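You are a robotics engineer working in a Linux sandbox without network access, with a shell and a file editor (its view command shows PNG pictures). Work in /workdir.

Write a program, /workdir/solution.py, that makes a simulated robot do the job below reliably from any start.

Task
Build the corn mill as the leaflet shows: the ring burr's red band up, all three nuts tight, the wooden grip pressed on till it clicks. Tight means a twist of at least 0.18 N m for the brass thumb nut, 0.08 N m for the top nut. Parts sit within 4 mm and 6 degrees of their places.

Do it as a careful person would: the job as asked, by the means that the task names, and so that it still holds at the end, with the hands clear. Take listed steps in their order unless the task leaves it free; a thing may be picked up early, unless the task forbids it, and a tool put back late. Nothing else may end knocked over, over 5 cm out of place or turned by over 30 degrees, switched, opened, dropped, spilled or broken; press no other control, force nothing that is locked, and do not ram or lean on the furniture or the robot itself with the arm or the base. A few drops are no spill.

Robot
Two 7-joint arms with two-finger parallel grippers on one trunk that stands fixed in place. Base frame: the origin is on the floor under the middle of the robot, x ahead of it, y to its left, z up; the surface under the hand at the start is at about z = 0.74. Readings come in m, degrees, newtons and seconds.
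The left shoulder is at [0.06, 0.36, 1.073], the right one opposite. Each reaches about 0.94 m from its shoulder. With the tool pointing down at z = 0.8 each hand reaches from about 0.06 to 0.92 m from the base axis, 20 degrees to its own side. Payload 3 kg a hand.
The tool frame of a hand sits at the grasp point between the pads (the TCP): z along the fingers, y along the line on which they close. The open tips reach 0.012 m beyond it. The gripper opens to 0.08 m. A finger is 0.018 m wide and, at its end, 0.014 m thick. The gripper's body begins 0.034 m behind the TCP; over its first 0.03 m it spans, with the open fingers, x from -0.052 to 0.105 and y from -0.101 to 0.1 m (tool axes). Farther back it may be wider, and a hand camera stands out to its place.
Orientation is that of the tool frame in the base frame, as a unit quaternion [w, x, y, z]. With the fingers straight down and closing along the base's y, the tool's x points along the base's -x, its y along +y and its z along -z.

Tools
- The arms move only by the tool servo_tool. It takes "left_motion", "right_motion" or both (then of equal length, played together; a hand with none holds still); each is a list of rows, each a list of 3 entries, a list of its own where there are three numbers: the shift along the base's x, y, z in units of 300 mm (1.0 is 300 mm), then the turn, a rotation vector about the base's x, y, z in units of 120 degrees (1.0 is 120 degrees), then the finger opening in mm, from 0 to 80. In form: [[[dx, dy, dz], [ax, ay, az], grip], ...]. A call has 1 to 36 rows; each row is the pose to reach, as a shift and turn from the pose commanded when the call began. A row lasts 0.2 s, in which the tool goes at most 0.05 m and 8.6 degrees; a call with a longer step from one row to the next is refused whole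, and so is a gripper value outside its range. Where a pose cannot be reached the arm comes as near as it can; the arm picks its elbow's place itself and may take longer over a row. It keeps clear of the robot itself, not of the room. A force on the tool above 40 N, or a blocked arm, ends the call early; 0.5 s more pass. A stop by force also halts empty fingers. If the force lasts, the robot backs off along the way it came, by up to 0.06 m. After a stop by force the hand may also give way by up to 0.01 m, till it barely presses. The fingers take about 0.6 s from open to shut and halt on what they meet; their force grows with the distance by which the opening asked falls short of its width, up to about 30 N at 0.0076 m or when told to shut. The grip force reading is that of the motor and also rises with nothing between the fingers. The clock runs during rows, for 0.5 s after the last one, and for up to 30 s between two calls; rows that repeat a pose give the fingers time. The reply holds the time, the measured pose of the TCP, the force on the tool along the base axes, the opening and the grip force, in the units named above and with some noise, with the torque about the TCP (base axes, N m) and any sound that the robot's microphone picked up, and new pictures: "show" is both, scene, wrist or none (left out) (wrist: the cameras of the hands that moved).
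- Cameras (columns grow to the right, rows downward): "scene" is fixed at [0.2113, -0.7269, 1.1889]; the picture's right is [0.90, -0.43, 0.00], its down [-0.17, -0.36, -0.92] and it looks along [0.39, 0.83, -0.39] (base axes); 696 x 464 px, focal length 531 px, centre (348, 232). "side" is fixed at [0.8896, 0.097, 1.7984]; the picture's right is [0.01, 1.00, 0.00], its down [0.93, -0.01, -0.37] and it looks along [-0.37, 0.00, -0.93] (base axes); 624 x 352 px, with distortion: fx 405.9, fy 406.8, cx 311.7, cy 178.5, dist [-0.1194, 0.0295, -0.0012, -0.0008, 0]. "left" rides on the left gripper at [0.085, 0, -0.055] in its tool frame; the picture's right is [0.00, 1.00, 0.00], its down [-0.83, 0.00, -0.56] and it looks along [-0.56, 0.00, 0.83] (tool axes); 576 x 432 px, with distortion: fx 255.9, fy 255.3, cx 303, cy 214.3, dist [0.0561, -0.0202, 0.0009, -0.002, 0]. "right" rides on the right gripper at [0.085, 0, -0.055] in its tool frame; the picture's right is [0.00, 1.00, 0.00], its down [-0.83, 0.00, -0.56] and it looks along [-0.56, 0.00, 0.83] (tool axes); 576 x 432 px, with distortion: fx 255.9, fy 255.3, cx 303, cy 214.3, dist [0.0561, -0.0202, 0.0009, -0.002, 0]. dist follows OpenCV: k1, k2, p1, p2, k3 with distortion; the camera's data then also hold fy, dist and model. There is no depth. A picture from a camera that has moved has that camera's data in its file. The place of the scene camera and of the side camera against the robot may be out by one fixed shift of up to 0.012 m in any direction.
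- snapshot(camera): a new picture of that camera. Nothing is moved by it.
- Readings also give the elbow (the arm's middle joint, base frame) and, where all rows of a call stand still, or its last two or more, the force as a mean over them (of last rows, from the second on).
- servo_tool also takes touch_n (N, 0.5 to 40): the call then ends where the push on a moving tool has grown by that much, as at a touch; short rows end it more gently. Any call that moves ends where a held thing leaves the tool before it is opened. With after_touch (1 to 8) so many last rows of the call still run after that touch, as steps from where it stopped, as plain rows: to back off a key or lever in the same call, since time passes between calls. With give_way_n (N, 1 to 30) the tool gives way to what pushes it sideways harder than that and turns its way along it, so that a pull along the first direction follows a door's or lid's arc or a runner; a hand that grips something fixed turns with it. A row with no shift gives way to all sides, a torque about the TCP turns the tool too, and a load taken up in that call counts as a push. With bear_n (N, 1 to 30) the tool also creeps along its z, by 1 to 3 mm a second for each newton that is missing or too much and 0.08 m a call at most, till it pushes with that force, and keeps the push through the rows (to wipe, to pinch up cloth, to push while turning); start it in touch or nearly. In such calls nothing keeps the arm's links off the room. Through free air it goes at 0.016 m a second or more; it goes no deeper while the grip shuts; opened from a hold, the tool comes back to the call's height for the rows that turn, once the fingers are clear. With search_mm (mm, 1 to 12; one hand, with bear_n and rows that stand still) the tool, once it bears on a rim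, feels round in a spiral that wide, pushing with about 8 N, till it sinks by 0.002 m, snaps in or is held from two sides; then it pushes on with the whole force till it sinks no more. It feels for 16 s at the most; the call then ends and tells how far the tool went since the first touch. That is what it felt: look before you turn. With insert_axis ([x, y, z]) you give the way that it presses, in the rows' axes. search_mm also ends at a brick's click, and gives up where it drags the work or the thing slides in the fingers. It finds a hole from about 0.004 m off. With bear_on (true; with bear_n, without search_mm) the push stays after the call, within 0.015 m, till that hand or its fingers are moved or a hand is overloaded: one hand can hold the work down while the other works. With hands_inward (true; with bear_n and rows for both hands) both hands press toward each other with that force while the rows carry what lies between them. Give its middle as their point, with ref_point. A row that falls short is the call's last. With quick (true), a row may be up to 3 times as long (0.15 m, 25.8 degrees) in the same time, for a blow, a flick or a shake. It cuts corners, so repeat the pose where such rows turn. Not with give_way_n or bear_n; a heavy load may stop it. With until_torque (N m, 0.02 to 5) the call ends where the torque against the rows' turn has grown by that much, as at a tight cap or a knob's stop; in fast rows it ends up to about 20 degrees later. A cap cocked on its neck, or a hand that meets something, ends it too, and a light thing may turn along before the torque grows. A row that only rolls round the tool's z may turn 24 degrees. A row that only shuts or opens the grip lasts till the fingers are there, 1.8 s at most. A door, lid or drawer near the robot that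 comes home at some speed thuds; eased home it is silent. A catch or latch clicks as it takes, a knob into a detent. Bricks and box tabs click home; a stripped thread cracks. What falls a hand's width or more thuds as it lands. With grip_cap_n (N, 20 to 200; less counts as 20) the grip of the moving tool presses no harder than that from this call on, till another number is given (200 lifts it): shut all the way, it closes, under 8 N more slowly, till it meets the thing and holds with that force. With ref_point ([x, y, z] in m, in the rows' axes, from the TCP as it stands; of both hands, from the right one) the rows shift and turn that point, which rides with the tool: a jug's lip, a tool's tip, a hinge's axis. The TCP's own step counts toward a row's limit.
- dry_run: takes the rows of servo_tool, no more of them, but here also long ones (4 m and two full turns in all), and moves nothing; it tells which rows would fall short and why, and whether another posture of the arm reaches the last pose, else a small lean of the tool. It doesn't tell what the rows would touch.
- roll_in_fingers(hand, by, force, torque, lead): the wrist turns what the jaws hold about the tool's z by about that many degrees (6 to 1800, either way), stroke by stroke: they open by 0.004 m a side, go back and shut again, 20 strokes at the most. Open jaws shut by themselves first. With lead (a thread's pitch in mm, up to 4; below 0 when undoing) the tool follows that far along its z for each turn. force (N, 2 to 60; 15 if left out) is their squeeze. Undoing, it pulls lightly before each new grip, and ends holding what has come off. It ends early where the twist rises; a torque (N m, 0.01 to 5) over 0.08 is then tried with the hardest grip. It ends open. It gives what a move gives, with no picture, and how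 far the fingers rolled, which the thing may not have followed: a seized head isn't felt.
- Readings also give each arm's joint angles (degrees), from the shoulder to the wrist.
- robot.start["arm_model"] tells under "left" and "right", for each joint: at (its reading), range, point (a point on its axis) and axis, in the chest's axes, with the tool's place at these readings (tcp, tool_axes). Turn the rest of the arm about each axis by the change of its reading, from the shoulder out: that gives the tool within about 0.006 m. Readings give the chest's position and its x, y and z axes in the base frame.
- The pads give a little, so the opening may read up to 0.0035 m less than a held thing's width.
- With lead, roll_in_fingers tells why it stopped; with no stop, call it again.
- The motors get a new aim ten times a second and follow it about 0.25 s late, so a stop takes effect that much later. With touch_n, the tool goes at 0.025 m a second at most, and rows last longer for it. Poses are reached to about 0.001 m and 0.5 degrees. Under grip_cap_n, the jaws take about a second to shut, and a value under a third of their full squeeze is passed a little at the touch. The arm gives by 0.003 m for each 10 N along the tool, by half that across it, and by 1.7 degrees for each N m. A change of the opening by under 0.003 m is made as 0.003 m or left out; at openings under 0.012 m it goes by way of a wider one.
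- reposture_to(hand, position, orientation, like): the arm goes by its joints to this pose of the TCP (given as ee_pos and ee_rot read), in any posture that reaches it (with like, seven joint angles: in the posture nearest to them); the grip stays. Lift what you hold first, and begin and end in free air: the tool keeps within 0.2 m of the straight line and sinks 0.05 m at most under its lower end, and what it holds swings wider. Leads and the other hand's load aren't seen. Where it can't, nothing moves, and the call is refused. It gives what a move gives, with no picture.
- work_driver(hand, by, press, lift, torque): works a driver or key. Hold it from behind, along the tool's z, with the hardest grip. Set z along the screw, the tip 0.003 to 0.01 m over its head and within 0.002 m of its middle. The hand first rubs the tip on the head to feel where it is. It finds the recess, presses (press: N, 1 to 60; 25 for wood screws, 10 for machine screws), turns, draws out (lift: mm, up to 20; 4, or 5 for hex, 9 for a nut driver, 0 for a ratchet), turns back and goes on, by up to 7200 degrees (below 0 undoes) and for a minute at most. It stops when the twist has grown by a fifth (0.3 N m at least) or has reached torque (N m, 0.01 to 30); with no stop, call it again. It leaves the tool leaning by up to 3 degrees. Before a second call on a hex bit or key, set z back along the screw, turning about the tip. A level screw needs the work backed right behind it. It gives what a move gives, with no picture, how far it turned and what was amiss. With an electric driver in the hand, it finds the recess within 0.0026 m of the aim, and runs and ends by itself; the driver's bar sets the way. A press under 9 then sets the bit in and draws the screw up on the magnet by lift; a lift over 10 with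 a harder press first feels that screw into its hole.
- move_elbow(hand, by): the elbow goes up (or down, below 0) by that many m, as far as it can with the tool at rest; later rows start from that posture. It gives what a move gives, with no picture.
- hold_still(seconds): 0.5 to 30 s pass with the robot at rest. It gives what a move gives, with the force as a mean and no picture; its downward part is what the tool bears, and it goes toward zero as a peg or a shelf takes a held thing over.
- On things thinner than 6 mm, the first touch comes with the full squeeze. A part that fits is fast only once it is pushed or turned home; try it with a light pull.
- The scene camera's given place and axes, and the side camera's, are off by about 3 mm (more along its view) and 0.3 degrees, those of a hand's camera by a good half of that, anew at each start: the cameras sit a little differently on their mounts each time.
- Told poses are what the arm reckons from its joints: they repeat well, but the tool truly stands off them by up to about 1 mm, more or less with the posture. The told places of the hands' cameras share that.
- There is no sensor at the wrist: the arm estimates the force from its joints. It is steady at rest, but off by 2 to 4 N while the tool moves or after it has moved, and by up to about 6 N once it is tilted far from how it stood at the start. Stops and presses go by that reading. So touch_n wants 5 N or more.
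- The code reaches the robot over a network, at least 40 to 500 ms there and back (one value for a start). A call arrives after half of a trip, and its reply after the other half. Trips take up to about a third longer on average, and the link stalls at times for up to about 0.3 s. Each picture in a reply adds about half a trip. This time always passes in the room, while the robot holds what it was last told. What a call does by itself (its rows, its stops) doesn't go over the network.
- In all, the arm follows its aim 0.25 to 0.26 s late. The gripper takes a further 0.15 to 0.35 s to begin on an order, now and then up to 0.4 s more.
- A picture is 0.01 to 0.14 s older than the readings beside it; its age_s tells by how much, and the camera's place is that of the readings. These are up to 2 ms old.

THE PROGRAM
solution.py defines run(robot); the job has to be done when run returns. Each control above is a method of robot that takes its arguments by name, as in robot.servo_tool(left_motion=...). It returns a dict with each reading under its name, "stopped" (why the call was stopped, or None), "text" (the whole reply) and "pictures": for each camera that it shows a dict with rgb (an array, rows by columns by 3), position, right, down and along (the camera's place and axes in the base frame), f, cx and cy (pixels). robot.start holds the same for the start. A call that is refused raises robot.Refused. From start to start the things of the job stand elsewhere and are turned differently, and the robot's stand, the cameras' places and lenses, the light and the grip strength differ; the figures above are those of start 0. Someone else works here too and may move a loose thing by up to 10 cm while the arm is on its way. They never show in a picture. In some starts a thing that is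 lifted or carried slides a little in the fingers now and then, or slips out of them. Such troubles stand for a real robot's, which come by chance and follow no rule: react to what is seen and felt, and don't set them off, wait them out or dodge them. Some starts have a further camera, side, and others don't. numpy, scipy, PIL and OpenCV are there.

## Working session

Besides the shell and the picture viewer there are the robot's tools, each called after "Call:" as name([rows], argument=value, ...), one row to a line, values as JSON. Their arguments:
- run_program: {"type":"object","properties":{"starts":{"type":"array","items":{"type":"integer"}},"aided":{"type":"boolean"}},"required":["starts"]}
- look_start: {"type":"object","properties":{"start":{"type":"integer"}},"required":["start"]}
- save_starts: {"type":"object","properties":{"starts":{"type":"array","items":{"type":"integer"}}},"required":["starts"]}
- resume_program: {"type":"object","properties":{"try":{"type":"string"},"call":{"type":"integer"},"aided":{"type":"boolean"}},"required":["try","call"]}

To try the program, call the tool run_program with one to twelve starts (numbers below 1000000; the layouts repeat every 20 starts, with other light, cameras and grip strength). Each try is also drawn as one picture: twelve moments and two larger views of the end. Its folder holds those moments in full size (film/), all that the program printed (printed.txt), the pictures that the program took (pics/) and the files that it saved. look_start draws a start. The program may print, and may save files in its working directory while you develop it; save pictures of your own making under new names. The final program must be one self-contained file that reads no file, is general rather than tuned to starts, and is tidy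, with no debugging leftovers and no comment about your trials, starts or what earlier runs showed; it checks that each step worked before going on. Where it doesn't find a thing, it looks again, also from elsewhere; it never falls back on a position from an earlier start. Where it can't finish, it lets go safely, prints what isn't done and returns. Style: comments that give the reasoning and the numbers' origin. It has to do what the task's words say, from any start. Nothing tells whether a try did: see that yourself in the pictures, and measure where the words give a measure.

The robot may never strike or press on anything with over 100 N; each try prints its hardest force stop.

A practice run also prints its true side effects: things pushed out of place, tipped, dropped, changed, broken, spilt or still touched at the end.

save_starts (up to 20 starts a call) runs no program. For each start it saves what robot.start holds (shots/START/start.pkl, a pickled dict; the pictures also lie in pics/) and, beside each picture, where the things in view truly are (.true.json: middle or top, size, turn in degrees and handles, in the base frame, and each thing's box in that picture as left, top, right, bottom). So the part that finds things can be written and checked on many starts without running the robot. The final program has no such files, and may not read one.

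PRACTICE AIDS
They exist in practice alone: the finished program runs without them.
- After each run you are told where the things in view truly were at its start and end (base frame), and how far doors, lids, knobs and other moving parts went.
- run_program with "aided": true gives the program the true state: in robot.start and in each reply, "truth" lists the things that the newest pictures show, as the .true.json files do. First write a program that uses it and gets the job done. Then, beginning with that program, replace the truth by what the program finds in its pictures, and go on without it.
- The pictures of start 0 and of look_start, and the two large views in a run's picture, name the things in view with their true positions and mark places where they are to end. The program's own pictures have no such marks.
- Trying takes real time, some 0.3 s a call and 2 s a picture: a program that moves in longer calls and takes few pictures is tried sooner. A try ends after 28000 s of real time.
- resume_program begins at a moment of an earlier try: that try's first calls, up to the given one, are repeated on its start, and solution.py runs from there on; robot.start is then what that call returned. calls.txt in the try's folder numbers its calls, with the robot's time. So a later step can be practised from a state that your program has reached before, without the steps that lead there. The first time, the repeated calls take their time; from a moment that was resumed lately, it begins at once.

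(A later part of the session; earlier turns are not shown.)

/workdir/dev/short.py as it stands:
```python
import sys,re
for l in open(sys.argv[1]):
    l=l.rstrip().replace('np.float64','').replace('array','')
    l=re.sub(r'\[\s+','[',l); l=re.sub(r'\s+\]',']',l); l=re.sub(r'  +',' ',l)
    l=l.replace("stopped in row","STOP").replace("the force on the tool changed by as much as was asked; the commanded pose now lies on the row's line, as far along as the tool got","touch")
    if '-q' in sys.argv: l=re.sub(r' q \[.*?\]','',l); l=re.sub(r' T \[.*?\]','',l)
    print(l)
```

```bash
cd /workdir; for s in 124 101 169; do python3 dev/short.py runs/009_start$s/notes.txt | awk "/===== top nut/{c++} c>0{print}" | grep -vE "^route|repos|LOOK [0-9]+ (hover|near|tip|gripped|lifted|over)|after (mill|spindle)|rolled spindle|PLAN" | awk '!(/servo/ && !/touch|bear|F \[[^ ]* [^ ]* [0-9][0-9]\./)' | sed 's/ q \[[^]]*\]//; s/\[0\.[0-9]*, -\?0\.[0-9]*, 0\.[0-9]*\] in body//' | cut -c1-260; echo; done
```

```text
===== top nut call 258
#268 servo left {'touch_n': 8} t 362.9 (1.0) p [0.293 -0.1822 0.761] F [0.5 -0.9 1.1] T [-0.15 -0.01 0.27] w 38.7 0.1
 LOOK 85 entry top nut  [1.1 -0.3 200.] yaw 60 tilt 0 [0.94, 0.96]
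#280 servo left {'touch_n': 5} t 375.7 (4.9) p [0.4808 0.0579 0.9479] F [0. -2.4 -1.6] T [-0.01 0.06 0.11] w 24.5 31.1 ["STOP 12 (left hand): touch"]
 short by 5.9
 LOOK 86 touch top nut  [1. 0.7 186.] yaw 60 tilt 1 [0.926, 0.947]
#282 roll_ left {'by': 450, 'lead': 1.0, 'torque': 0.12} t 405.9 (52.7) p [0.4795 0.0583 0.9471] F [1.5 -2.8 1.3] T [0.13 0.25 0.] w 39.1 0.1 ['fingers rolled: 450.0', 'strokes: 4']
 LOOK 87 rolled top nut  [-4. 0.2 186.] yaw -17 tilt 1 [0.926, 0.946]
 LOOK 87 rolled crank  [-5.4 -0.4 155.] yaw -159 tilt 11 [0.895, 0.935]
#284 roll_ left {'by': 450, 'lead': 1.0, 'torque': 0.12} t 444.0 (47.2) p [0.4787 0.0579 0.9464] F [-1.2 -1.5 1.1] T [0.04 -0.29 0.21] w 39.1 0.1 ['fingers rolled: 450.0', 'strokes: 4']
 LOOK 88 rolled top nut  [-2.1 1.4 184.] yaw -93 tilt 1 [0.924, 0.945]
 LOOK 88 rolled crank  [-3.5 0.8 156.] yaw -159 tilt 10 [0.896, 0.935]
#286 roll_ left {'by': 450, 'lead': 1.0, 'torque': 0.12} t 475.2 (48.7) p [0.479 0.0583 0.9442] F [-0.1 -2.1 -0.5] T [0.05 0.03 0.21] w 38.7 0.0 ['fingers rolled: 450.0', 'strokes: 4']
 LOOK 89 rolled top nut  [-2.7 -2.7 183.] yaw -172 tilt 1 [0.923, 0.944]
 LOOK 89 rolled crank  [-4.8 -2.3 155.] yaw -162 tilt 11 [0.895, 0.935]
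#288 roll_ left {'by': 450, 'lead': 1.0, 'torque': 0.12} t 513.9 (63.2) p [0.4791 0.0575 0.9433] F [-0.2 -0.7 2.] T [-0.08 0.11 0.14] w 39.1 0.1 ['fingers rolled: 450.0', 'strokes: 4']
 LOOK 90 rolled top nut  [-1. 0.5 182.] yaw 110 tilt 0 [0.922, 0.942]
 LOOK 90 rolled crank  [-2.4 -0.2 160.] yaw -159 tilt 7 [0.9, 0.934]
#290 roll_ left {'by': 450, 'lead': 1.0, 'torque': 0.12} t 545.5 (52.6) p [0.48 0.0578 0.942] F [-0.4 0.4 -0.8] T [-0.07 -0.13 0.07] w 39.7 0.0 ['fingers rolled: 450.0', 'strokes: 4']
 LOOK 91 rolled top nut  [-3. 0.3 181.] yaw 29 tilt 1 [0.921, 0.941]
 LOOK 91 rolled crank  [-4.3 0. 165.] yaw -160 tilt 4 [0.905, 0.933]
#292 roll_ left {'by': 450, 'lead': 1.0, 'torque': 0.12} t 576.9 (60.2) p [0.4817 0.0584 0.9408] F [0.1 -2.5 -1.3] T [0. -0.01 -0.12] w 38.7 0.0 ['fingers rolled: 450.0', 'strokes: 4']
 LOOK 92 rolled top nut  [0.8 2.7 180.] yaw -59 tilt 1 [0.92, 0.941]
 LOOK 92 rolled crank  [-0.8 1.6 169.] yaw -158 tilt 1 [0.909, 0.932]
#294 roll_ left {'by': 450, 'lead': 1.0, 'torque': 0.12} t 616.6 (63.8) p [0.4806 0.058 0.9399] F [0.2 -1.7 -1.3] T [0.17 -0.07 0.01] w 38.7 0.0 ['fingers rolled: 450.0', 'strokes: 4']
 LOOK 93 rolled top nut  [-0. 0.6 181.] yaw -152 tilt 0 [0.921, 0.941]
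 LOOK 93 rolled crank  [-1.1 -0.3 167.] yaw -161 tilt 2 [0.907, 0.933]
 LOOK 94 placed top nut  [-0. 0.6 181.] yaw -152 tilt 0 [0.921, 0.941]
 LOOK 95 after top nut  [-0. 0.6 181.] yaw -152 tilt 0 [0.921, 0.941]
 LOOK 96 crank crank  [-1.1 -0.3 167.] yaw -161 tilt 2 [0.907, 0.933]
===== wooden grip call 300
#306 servo left {'touch_n': 8} t 629.4 (1.7) p [0.5744 -0.096 0.7679] F [-0.2 -1.7 -0.1] T [-0.15 0.02 0.22] w 41.8 0.0
 LOOK 101 entry wooden grip  [-73.1 -24.9 198.] yaw -37 tilt 0 [0.938, 0.971]
 LOOK 101 entry crank  [-1.1 -0.3 167.] yaw -161 tilt 2 [0.907, 0.933]
#318 servo left {'touch_n': 6} t 643.2 (5.7) p [0.462 0.1331 0.9494] F [-2.1 0.3 1.2] T [0.34 -0.06 0.11] w 26.4 30.9 ["STOP 12 (left hand): touch"]
 short by 1.4
 LOOK 102 touch wooden grip  [-73.1 -24.9 181.] yaw -37 tilt 1 [0.921, 0.955]
 LOOK 102 touch crank  [-1.1 -0.3 163.] yaw -161 tilt 5 [0.903, 0.933]
 LOOK 103 press wooden grip  [-72.1 -24.8 179.] yaw -37 tilt 1 [0.919, 0.953]
 LOOK 103 press crank  [-0.1 -0.2 167.] yaw -161 tilt 2 [0.907, 0.933]
 LOOK 104 press wooden grip  [-73.1 -24.9 179.] yaw -37 tilt 0 [0.919, 0.952]
 LOOK 104 press crank  [-0.1 -0.2 167.] yaw -161 tilt 2 [0.907, 0.933]
 LOOK 105 press wooden grip  [-72.1 -24.8 177.] yaw -37 tilt 0 [0.917, 0.95]
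 LOOK 105 press crank  [-0.1 -0.2 165.] yaw -161 tilt 4 [0.905, 0.933]
 LOOK 106 press wooden grip  [-73.1 -24.9 176.] yaw -37 tilt 0 [0.916, 0.949]
 LOOK 106 press crank  [-0.1 -0.2 163.] yaw -161 tilt 5 [0.903, 0.933]
 LOOK 107 press wooden grip  [-73.1 -24.9 175.] yaw -37 tilt 0 [0.915, 0.948]
 LOOK 107 press crank  [-0.1 -0.2 162.] yaw -161 tilt 5 [0.902, 0.933]
 LOOK 108 press wooden grip  [-73.1 -24.9 174.] yaw -37 tilt 0 [0.914, 0.947]
 LOOK 108 press crank  [-0.1 -0.2 161.] yaw -161 tilt 6 [0.901, 0.934]
 LOOK 109 placed wooden grip  [-73.1 -24.9 174.] yaw -37 tilt 0 [0.914, 0.947]
 LOOK 110 after wooden grip  [-74. -26. 177.] yaw -38 tilt 3 [0.917, 0.952]

===== top nut call 257
#264 servo left {'touch_n': 8} t 351.2 (1.9) p [0.6091 -0.1602 0.7622] F [0.3 1. -0.3] T [-0.08 0.07 -0.06] w 39.3 0.1
 LOOK 85 entry top nut  [-1.4 -0.5 199.] yaw -150 tilt 1 [0.939, 0.959]
#276 servo left {'touch_n': 5} t 364.3 (4.9) p [0.4802 0.0068 0.9486] F [-1. 0. 0.] T [0.06 -0.1 -0.12] w 24.4 39.6 ["STOP 12 (left hand): touch"]
 short by 6.6
 LOOK 86 touch top nut  [-1.4 -0.5 186.] yaw -151 tilt 1 [0.926, 0.947]
#278 roll_ left {'by': 450, 'lead': 1.0, 'torque': 0.12} t 394.2 (43.7) p [0.4805 0.0069 0.9478] F [-0.6 0.9 0.1] T [-0.18 -0.16 -0.25] w 38.6 0.0 ['fingers rolled: 450.0', 'strokes: 4']
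 LOOK 87 rolled top nut  [-2.4 -0.5 186.] yaw 120 tilt 1 [0.926, 0.946]
 LOOK 87 rolled crank  [-4.2 -0.8 156.] yaw -161 tilt 10 [0.896, 0.935]
#280 roll_ left {'by': 450, 'lead': 1.0, 'torque': 0.12} t 433.5 (48.3) p [0.4806 0.0074 0.9467] F [-0.2 0.7 -0.8] T [-0.1 0.03 -0.1] w 38.6 0.0 ['fingers rolled: 450.0', 'strokes: 4']
 LOOK 88 rolled top nut  [-3.4 -1.6 184.] yaw 32 tilt 1 [0.924, 0.945]
 LOOK 88 rolled crank  [-5.2 -1.8 155.] yaw -161 tilt 11 [0.895, 0.935]
#282 roll_ left {'by': 450, 'lead': 1.0, 'torque': 0.12} t 464.3 (47.0) p [0.4796 0.0087 0.9457] F [-0.2 -0.3 0.7] T [0.17 -0.08 -0.09] w 38.9 0.0 ['fingers rolled: 450.0', 'strokes: 4']
 LOOK 89 rolled top nut  [-3.4 -1.6 183.] yaw -57 tilt 1 [0.923, 0.944]
 LOOK 89 rolled crank  [-5. -2.5 155.] yaw -162 tilt 11 [0.895, 0.935]
#284 roll_ left {'by': 450, 'lead': 1.0, 'torque': 0.12} t 503.2 (53.8) p [0.4791 0.0083 0.9455] F [-2.3 0.8 -0.2] T [-0.19 -0.21 -0.05] w 38.6 0.1 ['fingers rolled: 450.0', 'strokes: 4']
 LOOK 90 rolled top nut  [-3.4 -1.6 182.] yaw -147 tilt 2 [0.922, 0.942]
 LOOK 90 rolled crank  [-5. -2.5 159.] yaw -162 tilt 8 [0.899, 0.934]
#286 roll_ left {'by': 450, 'lead': 1.0, 'torque': 0.12} t 533.4 (42.7) p [0.4774 0.0088 0.9456] F [0.2 0.5 -0.6] T [-0.01 -0.09 -0.13] w 38.3 0.0 ['fingers rolled: 450.0', 'strokes: 4']
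 LOOK 91 rolled top nut  [-3.4 -1.6 180.] yaw 122 tilt 2 [0.92, 0.941]
 LOOK 91 rolled crank  [-4. -2.5 165.] yaw -162 tilt 4 [0.905, 0.933]
#288 roll_ left {'by': 450, 'lead': 1.0, 'torque': 0.12} t 564.1 (40.6) p [0.4784 0.0079 0.9524] F [-1.3 0.4 -0.7] T [-0.07 -0.13 -0.12] w 0.0 0.1 ['fingers rolled: 205.0', 'strokes: 2', 'stopped: the grip shut on nothing']
 LOOK 92 rolled top nut  [-3.4 0.4 180.] yaw -111 tilt 1 [0.92, 0.941]
 LOOK 92 rolled crank  [-4.5 -0.2 165.] yaw -160 tilt 4 [0.905, 0.933]
#290 roll_ left {'by': 450, 'lead': 1.0, 'torque': 0.12} t 566.3 (4.0) p [0.4784 0.0079 0.9524] F [-1.2 0.1 -1.] T [-0.05 -0.12 -0.12] w 0.0 0.0 ['fingers rolled: 0.0', 'strokes: 0', 'stopped: the jaws are shut, and hold nothing']
 LOOK 93 rolled top nut  [-3.4 0.4 180.] yaw -111 tilt 1 [0.92, 0.941]
 LOOK 93 rolled crank  [-4.5 -0.2 165.] yaw -160 tilt 4 [0.905, 0.933]
 LOOK 94 placed top nut  [-3.4 0.4 180.] yaw -111 tilt 1 [0.92, 0.941]
 LOOK 95 after top nut  [-3.4 0.4 180.] yaw -111 tilt 1 [0.92, 0.941]
 LOOK 96 crank crank  [-4.5 -0.2 165.] yaw -160 tilt 3 [0.905, 0.933]
===== wooden grip call 296
#303 servo left {'touch_n': 8} t 580.0 (0.9) p [0.4036 -0.208 0.7677] F [-2.9 0.5 0.5] T [-0.09 -0.28 -0.04] w 42.2 0.0
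 LOOK 101 entry wooden grip  [-73. -25.8 197.] yaw 94 tilt 0 [0.937, 0.97]
 LOOK 101 entry crank  [-4.5 -0.2 165.] yaw -160 tilt 3 [0.905, 0.933]
#315 servo left {'touch_n': 6} t 593.3 (5.7) p [0.456 0.0796 0.9514] F [0. -0.4 2.] T [-0.05 -0.12 -0.04] w 26.4 39.3 ["STOP 12 (left hand): touch"]
 short by 3.4
 LOOK 102 touch wooden grip  [-73. -25.8 183.] yaw 94 tilt 0 [0.923, 0.956]
 LOOK 102 touch crank  [-4.5 -0.2 159.] yaw -160 tilt 7 [0.899, 0.934]
 LOOK 103 press wooden grip  [-73. -25.8 182.] yaw 94 tilt 0 [0.922, 0.955]
 LOOK 103 press crank  [-5.2 -0.8 158.] yaw -161 tilt 8 [0.898, 0.934]
 LOOK 104 press wooden grip  [-73. -25.8 181.] yaw 94 tilt 0 [0.921, 0.954]
 LOOK 104 press crank  [-5.2 -0.8 158.] yaw -161 tilt 8 [0.898, 0.934]
 LOOK 105 press wooden grip  [-73. -25.8 180.] yaw 94 tilt 0 [0.92, 0.953]
 LOOK 105 press crank  [-5.2 -1.8 157.] yaw -161 tilt 9 [0.897, 0.934]
 LOOK 106 press wooden grip  [-73. -25.8 179.] yaw 95 tilt 0 [0.919, 0.952]
 LOOK 106 press crank  [-5.2 -1.8 156.] yaw -161 tilt 10 [0.896, 0.935]
 LOOK 107 press wooden grip  [-73. -24.8 179.] yaw 95 tilt 0 [0.919, 0.952]
 LOOK 107 press crank  [-5.2 -1.8 155.] yaw -161 tilt 10 [0.895, 0.935]
#327 servo left t 601.1 (2.7) p [0.4568 0.0799 0.9469] F [-2.6 4.8 13.8] T [0.14 -0.07 -0.09] w 26.4 39.1
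 LOOK 108 press wooden grip  [-73. -24.8 178.] yaw 95 tilt 0 [0.918, 0.951]
 LOOK 108 press crank  [-5. -2.5 154.] yaw -162 tilt 11 [0.894, 0.935]
 LOOK 109 placed wooden grip  [-73. -24.8 178.] yaw 95 tilt 0 [0.918, 0.951]
 LOOK 110 after wooden grip  [-85.9 -203. -4.] yaw 19 tilt 49 [0.736, 0.787]

===== top nut call 271
#280 servo left {'touch_n': 8} t 503.1 (1.1) p [0.3712 -0.31 0.7622] F [-0.3 -1.8 1.1] T [0.15 0.01 0.05] w 39.4 0.1 ['stops so far: 1, the hardest at 40 N']
 LOOK 85 entry top nut  [-0.2 -0.5 199.] yaw -105 tilt 0 [0.939, 0.959]
#291 servo left {'touch_n': 5} t 519.2 (4.6) p [0.4695 0.024 0.9487] F [0.9 -1.9 0.4] T [0.2 0.12 -0.06] w 24.8 34.2 ['stops so far: 1, the hardest at 40 N', "STOP 12 (left hand): touch"]
 short by 6.7
 LOOK 86 touch top nut  [-0.2 0.5 187.] yaw -105 tilt 0 [0.927, 0.947]
#293 roll_ left {'by': 450, 'lead': 1.0, 'torque': 0.12} t 549.4 (47.5) p [0.4692 0.0253 0.9482] F [-0.6 -1.8 2.] T [0.21 -0.01 -0.03] w 39.1 0.1 ['stops so far: 1, the hardest at 40 N', 'fingers rolled: 450.0', 'strokes: 4']
 LOOK 87 rolled top nut  [-3.1 -1.6 185.] yaw 167 tilt 1 [0.925, 0.946]
 LOOK 87 rolled crank  [-4.4 -1.9 155.] yaw -162 tilt 11 [0.895, 0.935]
#295 roll_ left {'by': 450, 'lead': 1.0, 'torque': 0.12} t 580.5 (48.0) p [0.4693 0.0242 0.9476] F [-0.6 -1.4 0.4] T [0.29 -0.08 -0.09] w 38.7 0.2 ['stops so far: 1, the hardest at 40 N', 'fingers rolled: 450.0', 'strokes: 4']
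 LOOK 88 rolled top nut  [-2.1 -1.6 184.] yaw 82 tilt 1 [0.924, 0.945]
 LOOK 88 rolled crank  [-4.4 -1.9 155.] yaw -162 tilt 10 [0.895, 0.935]
#297 roll_ left {'by': 450, 'lead': 1.0, 'torque': 0.12} t 619.2 (53.0) p [0.469 0.0233 0.9464] F [1.3 -2. 1.8] T [0.26 0.2 -0.19] w 38.7 0.2 ['stops so far: 1, the hardest at 40 N', 'fingers rolled: 450.0', 'strokes: 4']
 LOOK 89 rolled top nut  [-3.1 -0.6 183.] yaw -2 tilt 1 [0.923, 0.944]
 LOOK 89 rolled crank  [-4.4 -0.9 155.] yaw -162 tilt 10 [0.895, 0.935]
#299 roll_ left {'by': 450, 'lead': 1.0, 'torque': 0.12} t 650.0 (56.0) p [0.4685 0.0226 0.9461] F [-0.3 -2.6 0.3] T [0.29 0.14 -0.07] w 38.7 0.0 ['stops so far: 1, the hardest at 40 N', 'fingers rolled: 450.0', 'strokes: 4']
 LOOK 90 rolled top nut  [-3.3 1.4 182.] yaw -90 tilt 1 [0.922, 0.942]
 LOOK 90 rolled crank  [-4.9 0.4 160.] yaw -160 tilt 7 [0.9, 0.934]
#301 roll_ left {'by': 450, 'lead': 1.0, 'torque': 0.12} t 690.4 (62.1) p [0.4691 0.0225 0.9449] F [-0.7 -2.8 1.7] T [0.32 0.07 -0.02] w 38.7 0.2 ['stops so far: 1, the hardest at 40 N', 'fingers rolled: 450.0', 'strokes: 4']
 LOOK 91 rolled top nut  [-2.3 1.4 181.] yaw -178 tilt 1 [0.921, 0.941]
 LOOK 91 rolled crank  [-2.9 1.5 166.] yaw -160 tilt 3 [0.906, 0.933]
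#303 roll_ left {'by': 450, 'lead': 1.0, 'torque': 0.12} t 721.4 (52.5) p [0.4685 0.0221 0.9443] F [-0.8 -1.5 1.2] T [0.16 0.04 -0.08] w 38.7 0.0 ['stops so far: 1, the hardest at 40 N', 'fingers rolled: 450.0', 'strokes: 4']
 LOOK 92 rolled top nut  [-2.3 1.4 180.] yaw 91 tilt 1 [0.92, 0.941]
 LOOK 92 rolled crank  [-2.9 1.5 168.] yaw -160 tilt 1 [0.908, 0.933]
#305 roll_ left {'by': 450, 'lead': 1.0, 'torque': 0.12} t 761.0 (65.5) p [0.4687 0.0226 0.9451] F [1.3 -0.9 -0.4] T [0.21 0.27 -0.01] w 38.7 0.1 ['stops so far: 1, the hardest at 40 N', 'fingers rolled: 450.0', 'strokes: 4']
 LOOK 93 rolled top nut  [-0.3 2.5 180.] yaw -0 tilt 1 [0.92, 0.941]
 LOOK 93 rolled crank  [-1.9 1.5 167.] yaw -160 tilt 2 [0.907, 0.933]
 LOOK 94 placed top nut  [-0.3 2.5 180.] yaw -0 tilt 1 [0.92, 0.941]
 LOOK 95 after top nut  [-0.3 2.5 180.] yaw -0 tilt 1 [0.92, 0.941]
 LOOK 96 crank crank  [-1.9 1.5 167.] yaw -160 tilt 2 [0.907, 0.933]
===== wooden grip call 311
#320 servo right {'touch_n': 8} t 784.4 (1.1) p [0.3713 -0.409 0.7679] F [0.4 0.2 -0.6] T [-0.03 0.15 0.13] w 42.5 0.1 ['stops so far: 1, the hardest at 40 N']
SLIDE wooden grip tool [3.6 0.2 -1.1] tilt 1
 LOOK 101 entry wooden grip  [-71.9 -26.3 198.] yaw 65 tilt 0 [0.938, 0.971]
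 LOOK 101 entry crank  [-1.9 1.5 167.] yaw -160 tilt 2 [0.907, 0.933]
#332 servo right {'touch_n': 6} t 803.8 (4.9) p [0.5452 0.0498 0.9485] F [3.2 1.6 2.2] T [-0.04 -0.15 0.19] w 26.4 34.0 ['stops so far: 1, the hardest at 40 N']
 short by 1.6
 LOOK 102 touch wooden grip  [-73.9 -26.4 181.] yaw 65 tilt 1 [0.921, 0.955]
 LOOK 102 touch crank  [-2.2 2.2 162.] yaw -159 tilt 6 [0.902, 0.934]
 LOOK 103 press wooden grip  [-72.9 -26.3 178.] yaw 65 tilt 1 [0.918, 0.952]
 LOOK 103 press crank  [-1.2 2.2 166.] yaw -159 tilt 3 [0.906, 0.933]
 LOOK 104 press wooden grip  [-72.9 -26.3 177.] yaw 65 tilt 1 [0.917, 0.95]
 LOOK 104 press crank  [-1.2 2.2 164.] yaw -159 tilt 4 [0.904, 0.933]
 LOOK 105 press wooden grip  [-72.9 -26.3 176.] yaw 65 tilt 1 [0.916, 0.949]
 LOOK 105 press crank  [-1.2 2.2 163.] yaw -159 tilt 5 [0.903, 0.933]
 LOOK 106 press wooden grip  [-72.9 -26.3 175.] yaw 65 tilt 1 [0.915, 0.948]
 LOOK 106 press crank  [-1.1 1.2 162.] yaw -159 tilt 5 [0.902, 0.934]
 LOOK 107 press wooden grip  [-72.9 -26.3 174.] yaw 65 tilt 1 [0.914, 0.948]
 LOOK 107 press crank  [-2.3 1.8 161.] yaw -158 tilt 6 [0.901, 0.934]
 LOOK 108 press wooden grip  [-73.9 -26.4 174.] yaw 65 tilt 1 [0.914, 0.947]
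 LOOK 108 press crank  [-2.3 1.8 161.] yaw -158 tilt 6 [0.901, 0.934]
 LOOK 109 placed wooden grip  [-73.9 -26.4 174.] yaw 65 tilt 1 [0.914, 0.947]
 LOOK 110 after wooden grip  [-74.8 -27.4 175.] yaw 66 tilt 4 [0.915, 0.951]
```

```bash
cd /workdir && ls && cat src/a_geometry.py src/b_shapes.py
```

```text
all_true.txt
dev
notes.txt
pics
proto
runs
shots
solution.py
src
start0
v
"""Build the corn mill of the leaflet with a two-armed robot."""
import math
from dataclasses import dataclass
from functools import cached_property, lru_cache

import cv2
import numpy as np
from scipy import ndimage
from scipy.sparse.csgraph import dijkstra
from scipy.spatial.transform import Rotation

MM = 0.001
TABLE = 0.74  # height of the work top
UP = np.array([0.0, 0.0, 1.0])


# ---------------------------------------------------------------- poses (4 x 4 matrices, metres)

def turn(axis, degrees):
    """A pure rotation about one of the axes "x", "y", "z"."""
    pose = np.eye(4)
    pose[:3, :3] = Rotation.from_euler(axis, degrees, degrees=True).as_matrix()
    return pose


def shift(x=0.0, y=0.0, z=0.0):
    """A pure translation, given in mm like all sizes of the parts."""
    pose = np.eye(4)
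    pose[:3, 3] = np.array([x, y, z]) * MM
    return pose


def moved(pose, offset):
    """The pose, shifted along the base's axes."""
    result = pose.copy()
    result[:3, 3] += offset
    return result


def raised(pose, mm):
    return moved(pose, UP * mm * MM)


def on_table(x, y, yaw=0.0):
    return moved(turn("z", yaw), [x, y, TABLE])


def inverse(pose):
    result = np.eye(4)
    result[:3, :3] = pose[:3, :3].T
    result[:3, 3] = -pose[:3, :3].T @ pose[:3, 3]
    return result


def apply(pose, points):
    return points @ pose[:3, :3].T + pose[:3, 3]


def yaw_of(pose):
    return math.degrees(math.atan2(pose[1, 0], pose[0, 0]))


def lean_of(pose):
    """Degrees between the pose's z and the vertical."""
    return math.degrees(math.acos(np.clip(pose[2, 2], -1, 1)))


def wrap(degrees, period=360.0):
    return (degrees + period / 2) % period - period / 2


def rotation_between(start, end):
    """Rotation vector (degrees, base axes) that turns one pose's axes into the other's."""
    return Rotation.from_matrix(end[:3, :3] @ start[:3, :3].T).as_rotvec(degrees=True)


def gap(a, b):
    return float(np.linalg.norm(a[:3, 3] - b[:3, 3]))


def unit(vectors):
    return vectors / np.maximum(np.linalg.norm(vectors, axis=-1, keepdims=True), 1e-12)


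def hand_down(yaw=0.0, tilt=0.0):
    """Fingers down; at yaw 0 the camera is on the robot's side. A positive tilt lifts the camera over the fingers."""
    return turn("z", yaw) @ turn("y", tilt + 180)




def between(start, end, share):
    """The pose that lies that share of the straight way from one pose to another."""
    pose = moved(start, share * (end[:3, 3] - start[:3, 3]))
    pose[:3, :3] = Rotation.from_rotvec(share * rotation_between(start, end), degrees=True).as_matrix() @ start[:3, :3]
    return pose
# ---------------------------------------------------------------- solids
# Each solid gives its signed distance (for clearances and for what hides what) and its edges as seen from an eye.

def line(start, end, step):
    """Points along a straight edge, with their tangents."""
    start, end = np.asarray(start, float), np.asarray(end, float)
    count = max(1, round(np.linalg.norm(end - start) / step))
    share = (np.arange(count)[:, None] + 0.5) / count
    return np.c_[start + share * (end - start), np.tile(unit(end - start), (count, 1))]


class Box:
    def __init__(self, x, y, z):
        self.low, self.high = np.array([x, y, z], float).T * MM

    def distance(self, points):
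        over = np.abs(points - (self.low + self.high) / 2) - (self.high - self.low) / 2
        return np.linalg.norm(np.maximum(over, 0), axis=-1) + np.minimum(over.max(-1), 0)

    def edges(self, eye, step):
        found = []
        for axis in range(3):
            for a in (self.low, self.high):
                for b in (self.low, self.high):
                    start = self.low.copy()
                    start[(axis + 1) % 3], start[(axis + 2) % 3] = a[(axis + 1) % 3], b[(axis + 2) % 3]
                    end = start.copy()
                    end[axis] = self.high[axis]
                    found.append(line(start, end, step))
        return np.vstack(found)


class Lathe:
    """A turned solid. Its closed profile of (radius, height) points runs up the outside and down the inside."""

    def __init__(self, profile, at=np.eye(4)):
        self.profile = np.array(profile, float) * MM
        self.at, self.back = at, inverse(at)
        reach, bottom, top = self.profile[:, 0].max(), self.profile[:, 1].min(), self.profile[:, 1].max()
        corners = apply(at, np.array([[-reach, -reach, bottom], [reach, reach, top]]))
        self.low, self.high = corners.min(0), corners.max(0)
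        sides = np.stack([self.profile, np.roll(self.profile, -1, 0)], 1)
        self.sides = sides[sides[:, :, 0].max(1) > 0]

    def distance(self, points):
        local = apply(self.back, points)
        r, z = np.hypot(local[..., 0], local[..., 1])[..., None], local[..., 2:]
        (r0, z0), (dr, dz) = self.sides[:, 0].T, (self.sides[:, 1] - self.sides[:, 0]).T
        share = np.clip(((r - r0) * dr + (z - z0) * dz) / (dr * dr + dz * dz), 0, 1)
        nearest = np.sqrt(((r - r0 - share * dr) ** 2 + (z - z0 - share * dz) ** 2).min(-1))
        crossed = ((z0 > z) != (z0 + dz > z)) & (r < r0 + (z - z0) * dr / np.where(dz == 0, 1, dz))
        return np.where(crossed.sum(-1) % 2, -nearest, nearest)

    def edges(self, eye, step):
        eye = apply(self.back, eye)
        found = []
        for r, z in self.profile[self.profile[:, 0] > 0]:
            a = np.linspace(0, 2 * np.pi, max(8, round(2 * np.pi * r / step)), endpoint=False)
            found.append(np.c_[r * np.cos(a), r * np.sin(a), z + 0 * a, -np.sin(a), np.cos(a), 0 * a])
        for (r0, z0), (r1, z1) in self.sides[self.sides[:, 1, 1] - self.sides[:, 0, 1] > 1.5 * MM]:
            # The two lines along which the line of sight grazes this band of the outside.
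            cosine = (r0 + (r1 - r0) / (z1 - z0) * (eye[2] - z0)) / max(np.hypot(eye[0], eye[1]), 1e-6)
            for sign in (-1, 1) if abs(cosine) < 1 else ():
                a = math.atan2(eye[1], eye[0]) + sign * math.acos(cosine)
                c, s = math.cos(a), math.sin(a)
                found.append(line([r0 * c, r0 * s, z0], [r1 * c, r1 * s, z1], step))
        found = np.vstack(found)
        return np.c_[apply(self.at, found[:, :3]), found[:, 3:] @ self.at[:3, :3].T]


class Hexagon:
    """An upright six-sided prism with two flats across x."""

    def __init__(self, across_flats, bottom, top):
        self.half, self.bottom, self.top = across_flats / 2 * MM, bottom * MM, top * MM
        angles = np.radians([0, 60, 120])
        self.normals = np.array([np.cos(angles), np.sin(angles)])

    def distance(self, points):
        sideways = np.abs(points[..., :2] @ self.normals).max(-1) - self.half
        return np.maximum(sideways, np.maximum(self.bottom - points[..., 2], points[..., 2] - self.top))

    def edges(self, eye, step):
        angles = np.radians(np.arange(30, 391, 60))
        corners = np.c_[np.cos(angles), np.sin(angles)] * self.half / math.cos(math.pi / 6)
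        return np.vstack([line([*a, z], [*b, z], step / 2)
                          for a, b in zip(corners, corners[1:]) for z in (self.bottom, self.top)])


def rod(radius, bottom, top, at=np.eye(4)):
    return Lathe([(0, bottom), (radius, bottom), (radius, top), (0, top)], at)


class Shape:
    """Solids, less holes, plus solids that stand in the holes."""

    def __init__(self, solids, holes=(), inserts=()):
        self.solids, self.holes, self.inserts = list(solids), list(holes), list(inserts)
        self.low = np.min([s.low for s in self.solids], 0)
        self.high = np.max([s.high for s in self.solids], 0)
        self.middle = (self.low + self.high) / 2
        self.radius = float(np.linalg.norm(self.high - self.low) / 2)

    def distance(self, points):
        result = np.min([s.distance(points) for s in self.solids], 0)
        for hole in self.holes:
            # The 0.3 mm keep a hole that ends flush with a face from leaving a skin there.
            result = np.maximum(result, 0.3 * MM - hole.distance(points))
        for insert in self.inserts:
            result = np.minimum(result, insert.distance(points))
        return result

    def edges(self, eye, step):
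        found = np.vstack([s.edges(eye, step) for s in self.solids + self.holes + self.inserts])
        return found[np.abs(self.distance(found[:, :3])) < 0.4 * MM]

    @cached_property
    def outline(self):
        """Points on the edges. Two shapes that collide have such points of one inside the other."""
        points = np.vstack([self.edges(eye, 6 * MM)[:, :3] for eye in np.eye(3)])
        return np.unique(points.round(4), axis=0)

    def nearest(self, points, far):
        """The least distance of the points from the shape, up to `far`."""
        points = points[((points > self.low - far) & (points < self.high + far)).all(1)]
        return min(far, self.distance(points).min()) if len(points) else far

    def hides(self, points, eye):
        """Which points are out of the eye's sight: each ray is walked in steps as long as its way is free."""
        way = unit(eye - points)
        with np.errstate(divide="ignore", invalid="ignore"):
            a, b = (self.low - points) / way, (self.high - points) / way
        walked = np.maximum(np.nanmax(np.minimum(a, b), 1), 1.2 * MM)
        leaves = np.minimum(np.nanmin(np.maximum(a, b), 1), np.linalg.norm(eye - points, axis=1))
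        hidden = np.zeros(len(points), bool)
        for count in range(24):
            going = np.flatnonzero((walked < leaves) & ~hidden)
            if not len(going):
                break
            free = self.distance(points[going] + way[going] * walked[going, None])
            hidden[going] = free < -0.1 * MM
            walked[going] += np.maximum(free, (1 + 0.25 * count) * MM)
        return hidden


# ---------------------------------------------------------------- the kit
# Sizes in mm, measured in close pictures. Each part's origin is at the bottom of its main axis. The body's x runs
# along its two posts and its drawer opening faces -y.

POST = 64  # the posts stand this far from the spindle
BODY = Shape(
    [Box((-88, 88), (-115, 70), (0, 14)), Box((-76, 76), (-58, 58), (14, 85))]
    + [Lathe([(0, 85), (9, 85), (9, 87), (6, 87), (6, 138), (2.7, 138), (2.7, 161), (0, 161)], shift(x))
       for x in (-POST, POST)],
    [Lathe([(0, 47), (22, 47), (22, 67), (27.7, 67), (27.7, 85), (0, 85)]), Box((-31, 31), (-58, 45), (14, 47))],
    [Lathe([(5.5, 50), (8.5, 50), (8.5, 65), (5.5, 65)])])
DRAWER = Shape(
    [Box((-27.5, 27.5), (0, 98), (0, 30)), Box((-36, 36), (-12, 0), (0, 36)),
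     Lathe([(0, 12), (4, 12), (4, 22), (9, 22), (9, 32), (0, 32)], shift(z=18) @ turn("x", 90))],
    [Box((-24.5, 24.5), (3, 95), (3, 30))])
PEG_BLOCK = Shape([Box((-30, 30), (-30, 30), (0, 21))])
SPINDLE = Shape([Lathe([(0, 0), (4, 0), (4, 15), (8, 15), (8, 19), (4, 19), (4, 119), (3.75, 130), (2.7, 130),
                        (2.7, 143), (0, 143)])])
CONE = Shape([Lathe([(0, 0), (17.5, 0), (11, 15), (11, 29), (0, 29)])], [Hexagon(9.8, 0, 29)])
RING = Shape([Lathe([(18, 0), (27, 0), (27, 28), (21, 28)])])
HOPPER = Shape([Lathe([(28, 0), (31, 0), (31, 12), (26, 12), (49, 36), (49, 51), (45.5, 51), (45.5, 37), (21, 12),
                       (21, 10), (28, 10)])])
BRIDGE = Shape([Box((-78, 78), (-11, 11), (0, 12))],
               [rod(5, 0, 12), rod(3.9, 0, 12, shift(-POST)), rod(3.9, 0, 12, shift(POST))])
THUMB_NUT = Shape([Lathe([(3.3, 0), (8, 0), (8, 3), (12.7, 3), (12.7, 15), (3.3, 15)])])
SPACER = Shape([Lathe([(4.8, 0), (9.5, 0), (9.5, 20), (5, 20)])])
CRANK_ARM = 77  # from the crank's hexagon to its peg
CRANK = Shape([rod(12, 0, 10), Box((0, CRANK_ARM), (-7.7, 7.7), (0, 10)), rod(11, 0, 10, shift(CRANK_ARM)),
               Lathe([(0, 10), (3, 10), (3, 19), (2.2, 22), (0, 22)], shift(CRANK_ARM))], [Hexagon(8, 0, 10)])
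TOP_NUT = Shape([Lathe([(3, 0), (12, 0), (12.7, 16), (10.5, 20), (0, 20), (0, 14), (3, 14)])])
GRIP = Shape([Lathe([(3, 0), (9.5, 0), (12, 9), (14, 26), (11, 33), (0, 33), (0, 14), (3, 14)])])
# The leaflet's board leans back by 25 degrees from its foot edge.
LEAFLET_SLOPE = turn("x", -25)
LEAFLET = Shape([Box((-210, 210), (0, 100), (0, 293))])
WALL = Shape([Box((0, 100), (-900, 900), (0, 900))])


@lru_cache(maxsize=None)
def hand_shape(opening):
    """The hand in the tool's axes, at an opening in whole mm."""
    solids = [Box((-19.5, 19.5), (-103, 103), (-105, -34)), Box((-32, 32), (-45, 45), (-110, -66)),  # palm
              Box((-52, -28), (-17, 17), (-80, -44)),  # the block on its back
              Box((75, 110), (-13, 13), (-82, -48)), rod(6, 0, 54, shift(30, 0, -95) @ turn("y", 68)),  # camera, stalk
              Box((-30, 30), (-90, 90), (-150, -110)), rod(46, -250, -110)]  # wrist
    for side in (-1, 1):
        for half, near, far, z in ((9, 0, 14, (-9, 12)), (9.5, 9, 21, (-19, -9)), (10.5, 14, 27, (-34, -19))):
            solids.append(Box((-half, half), sorted([side * (opening / 2 + near), side * (opening / 2 + far)]), z))
    return Shape(solids)
```

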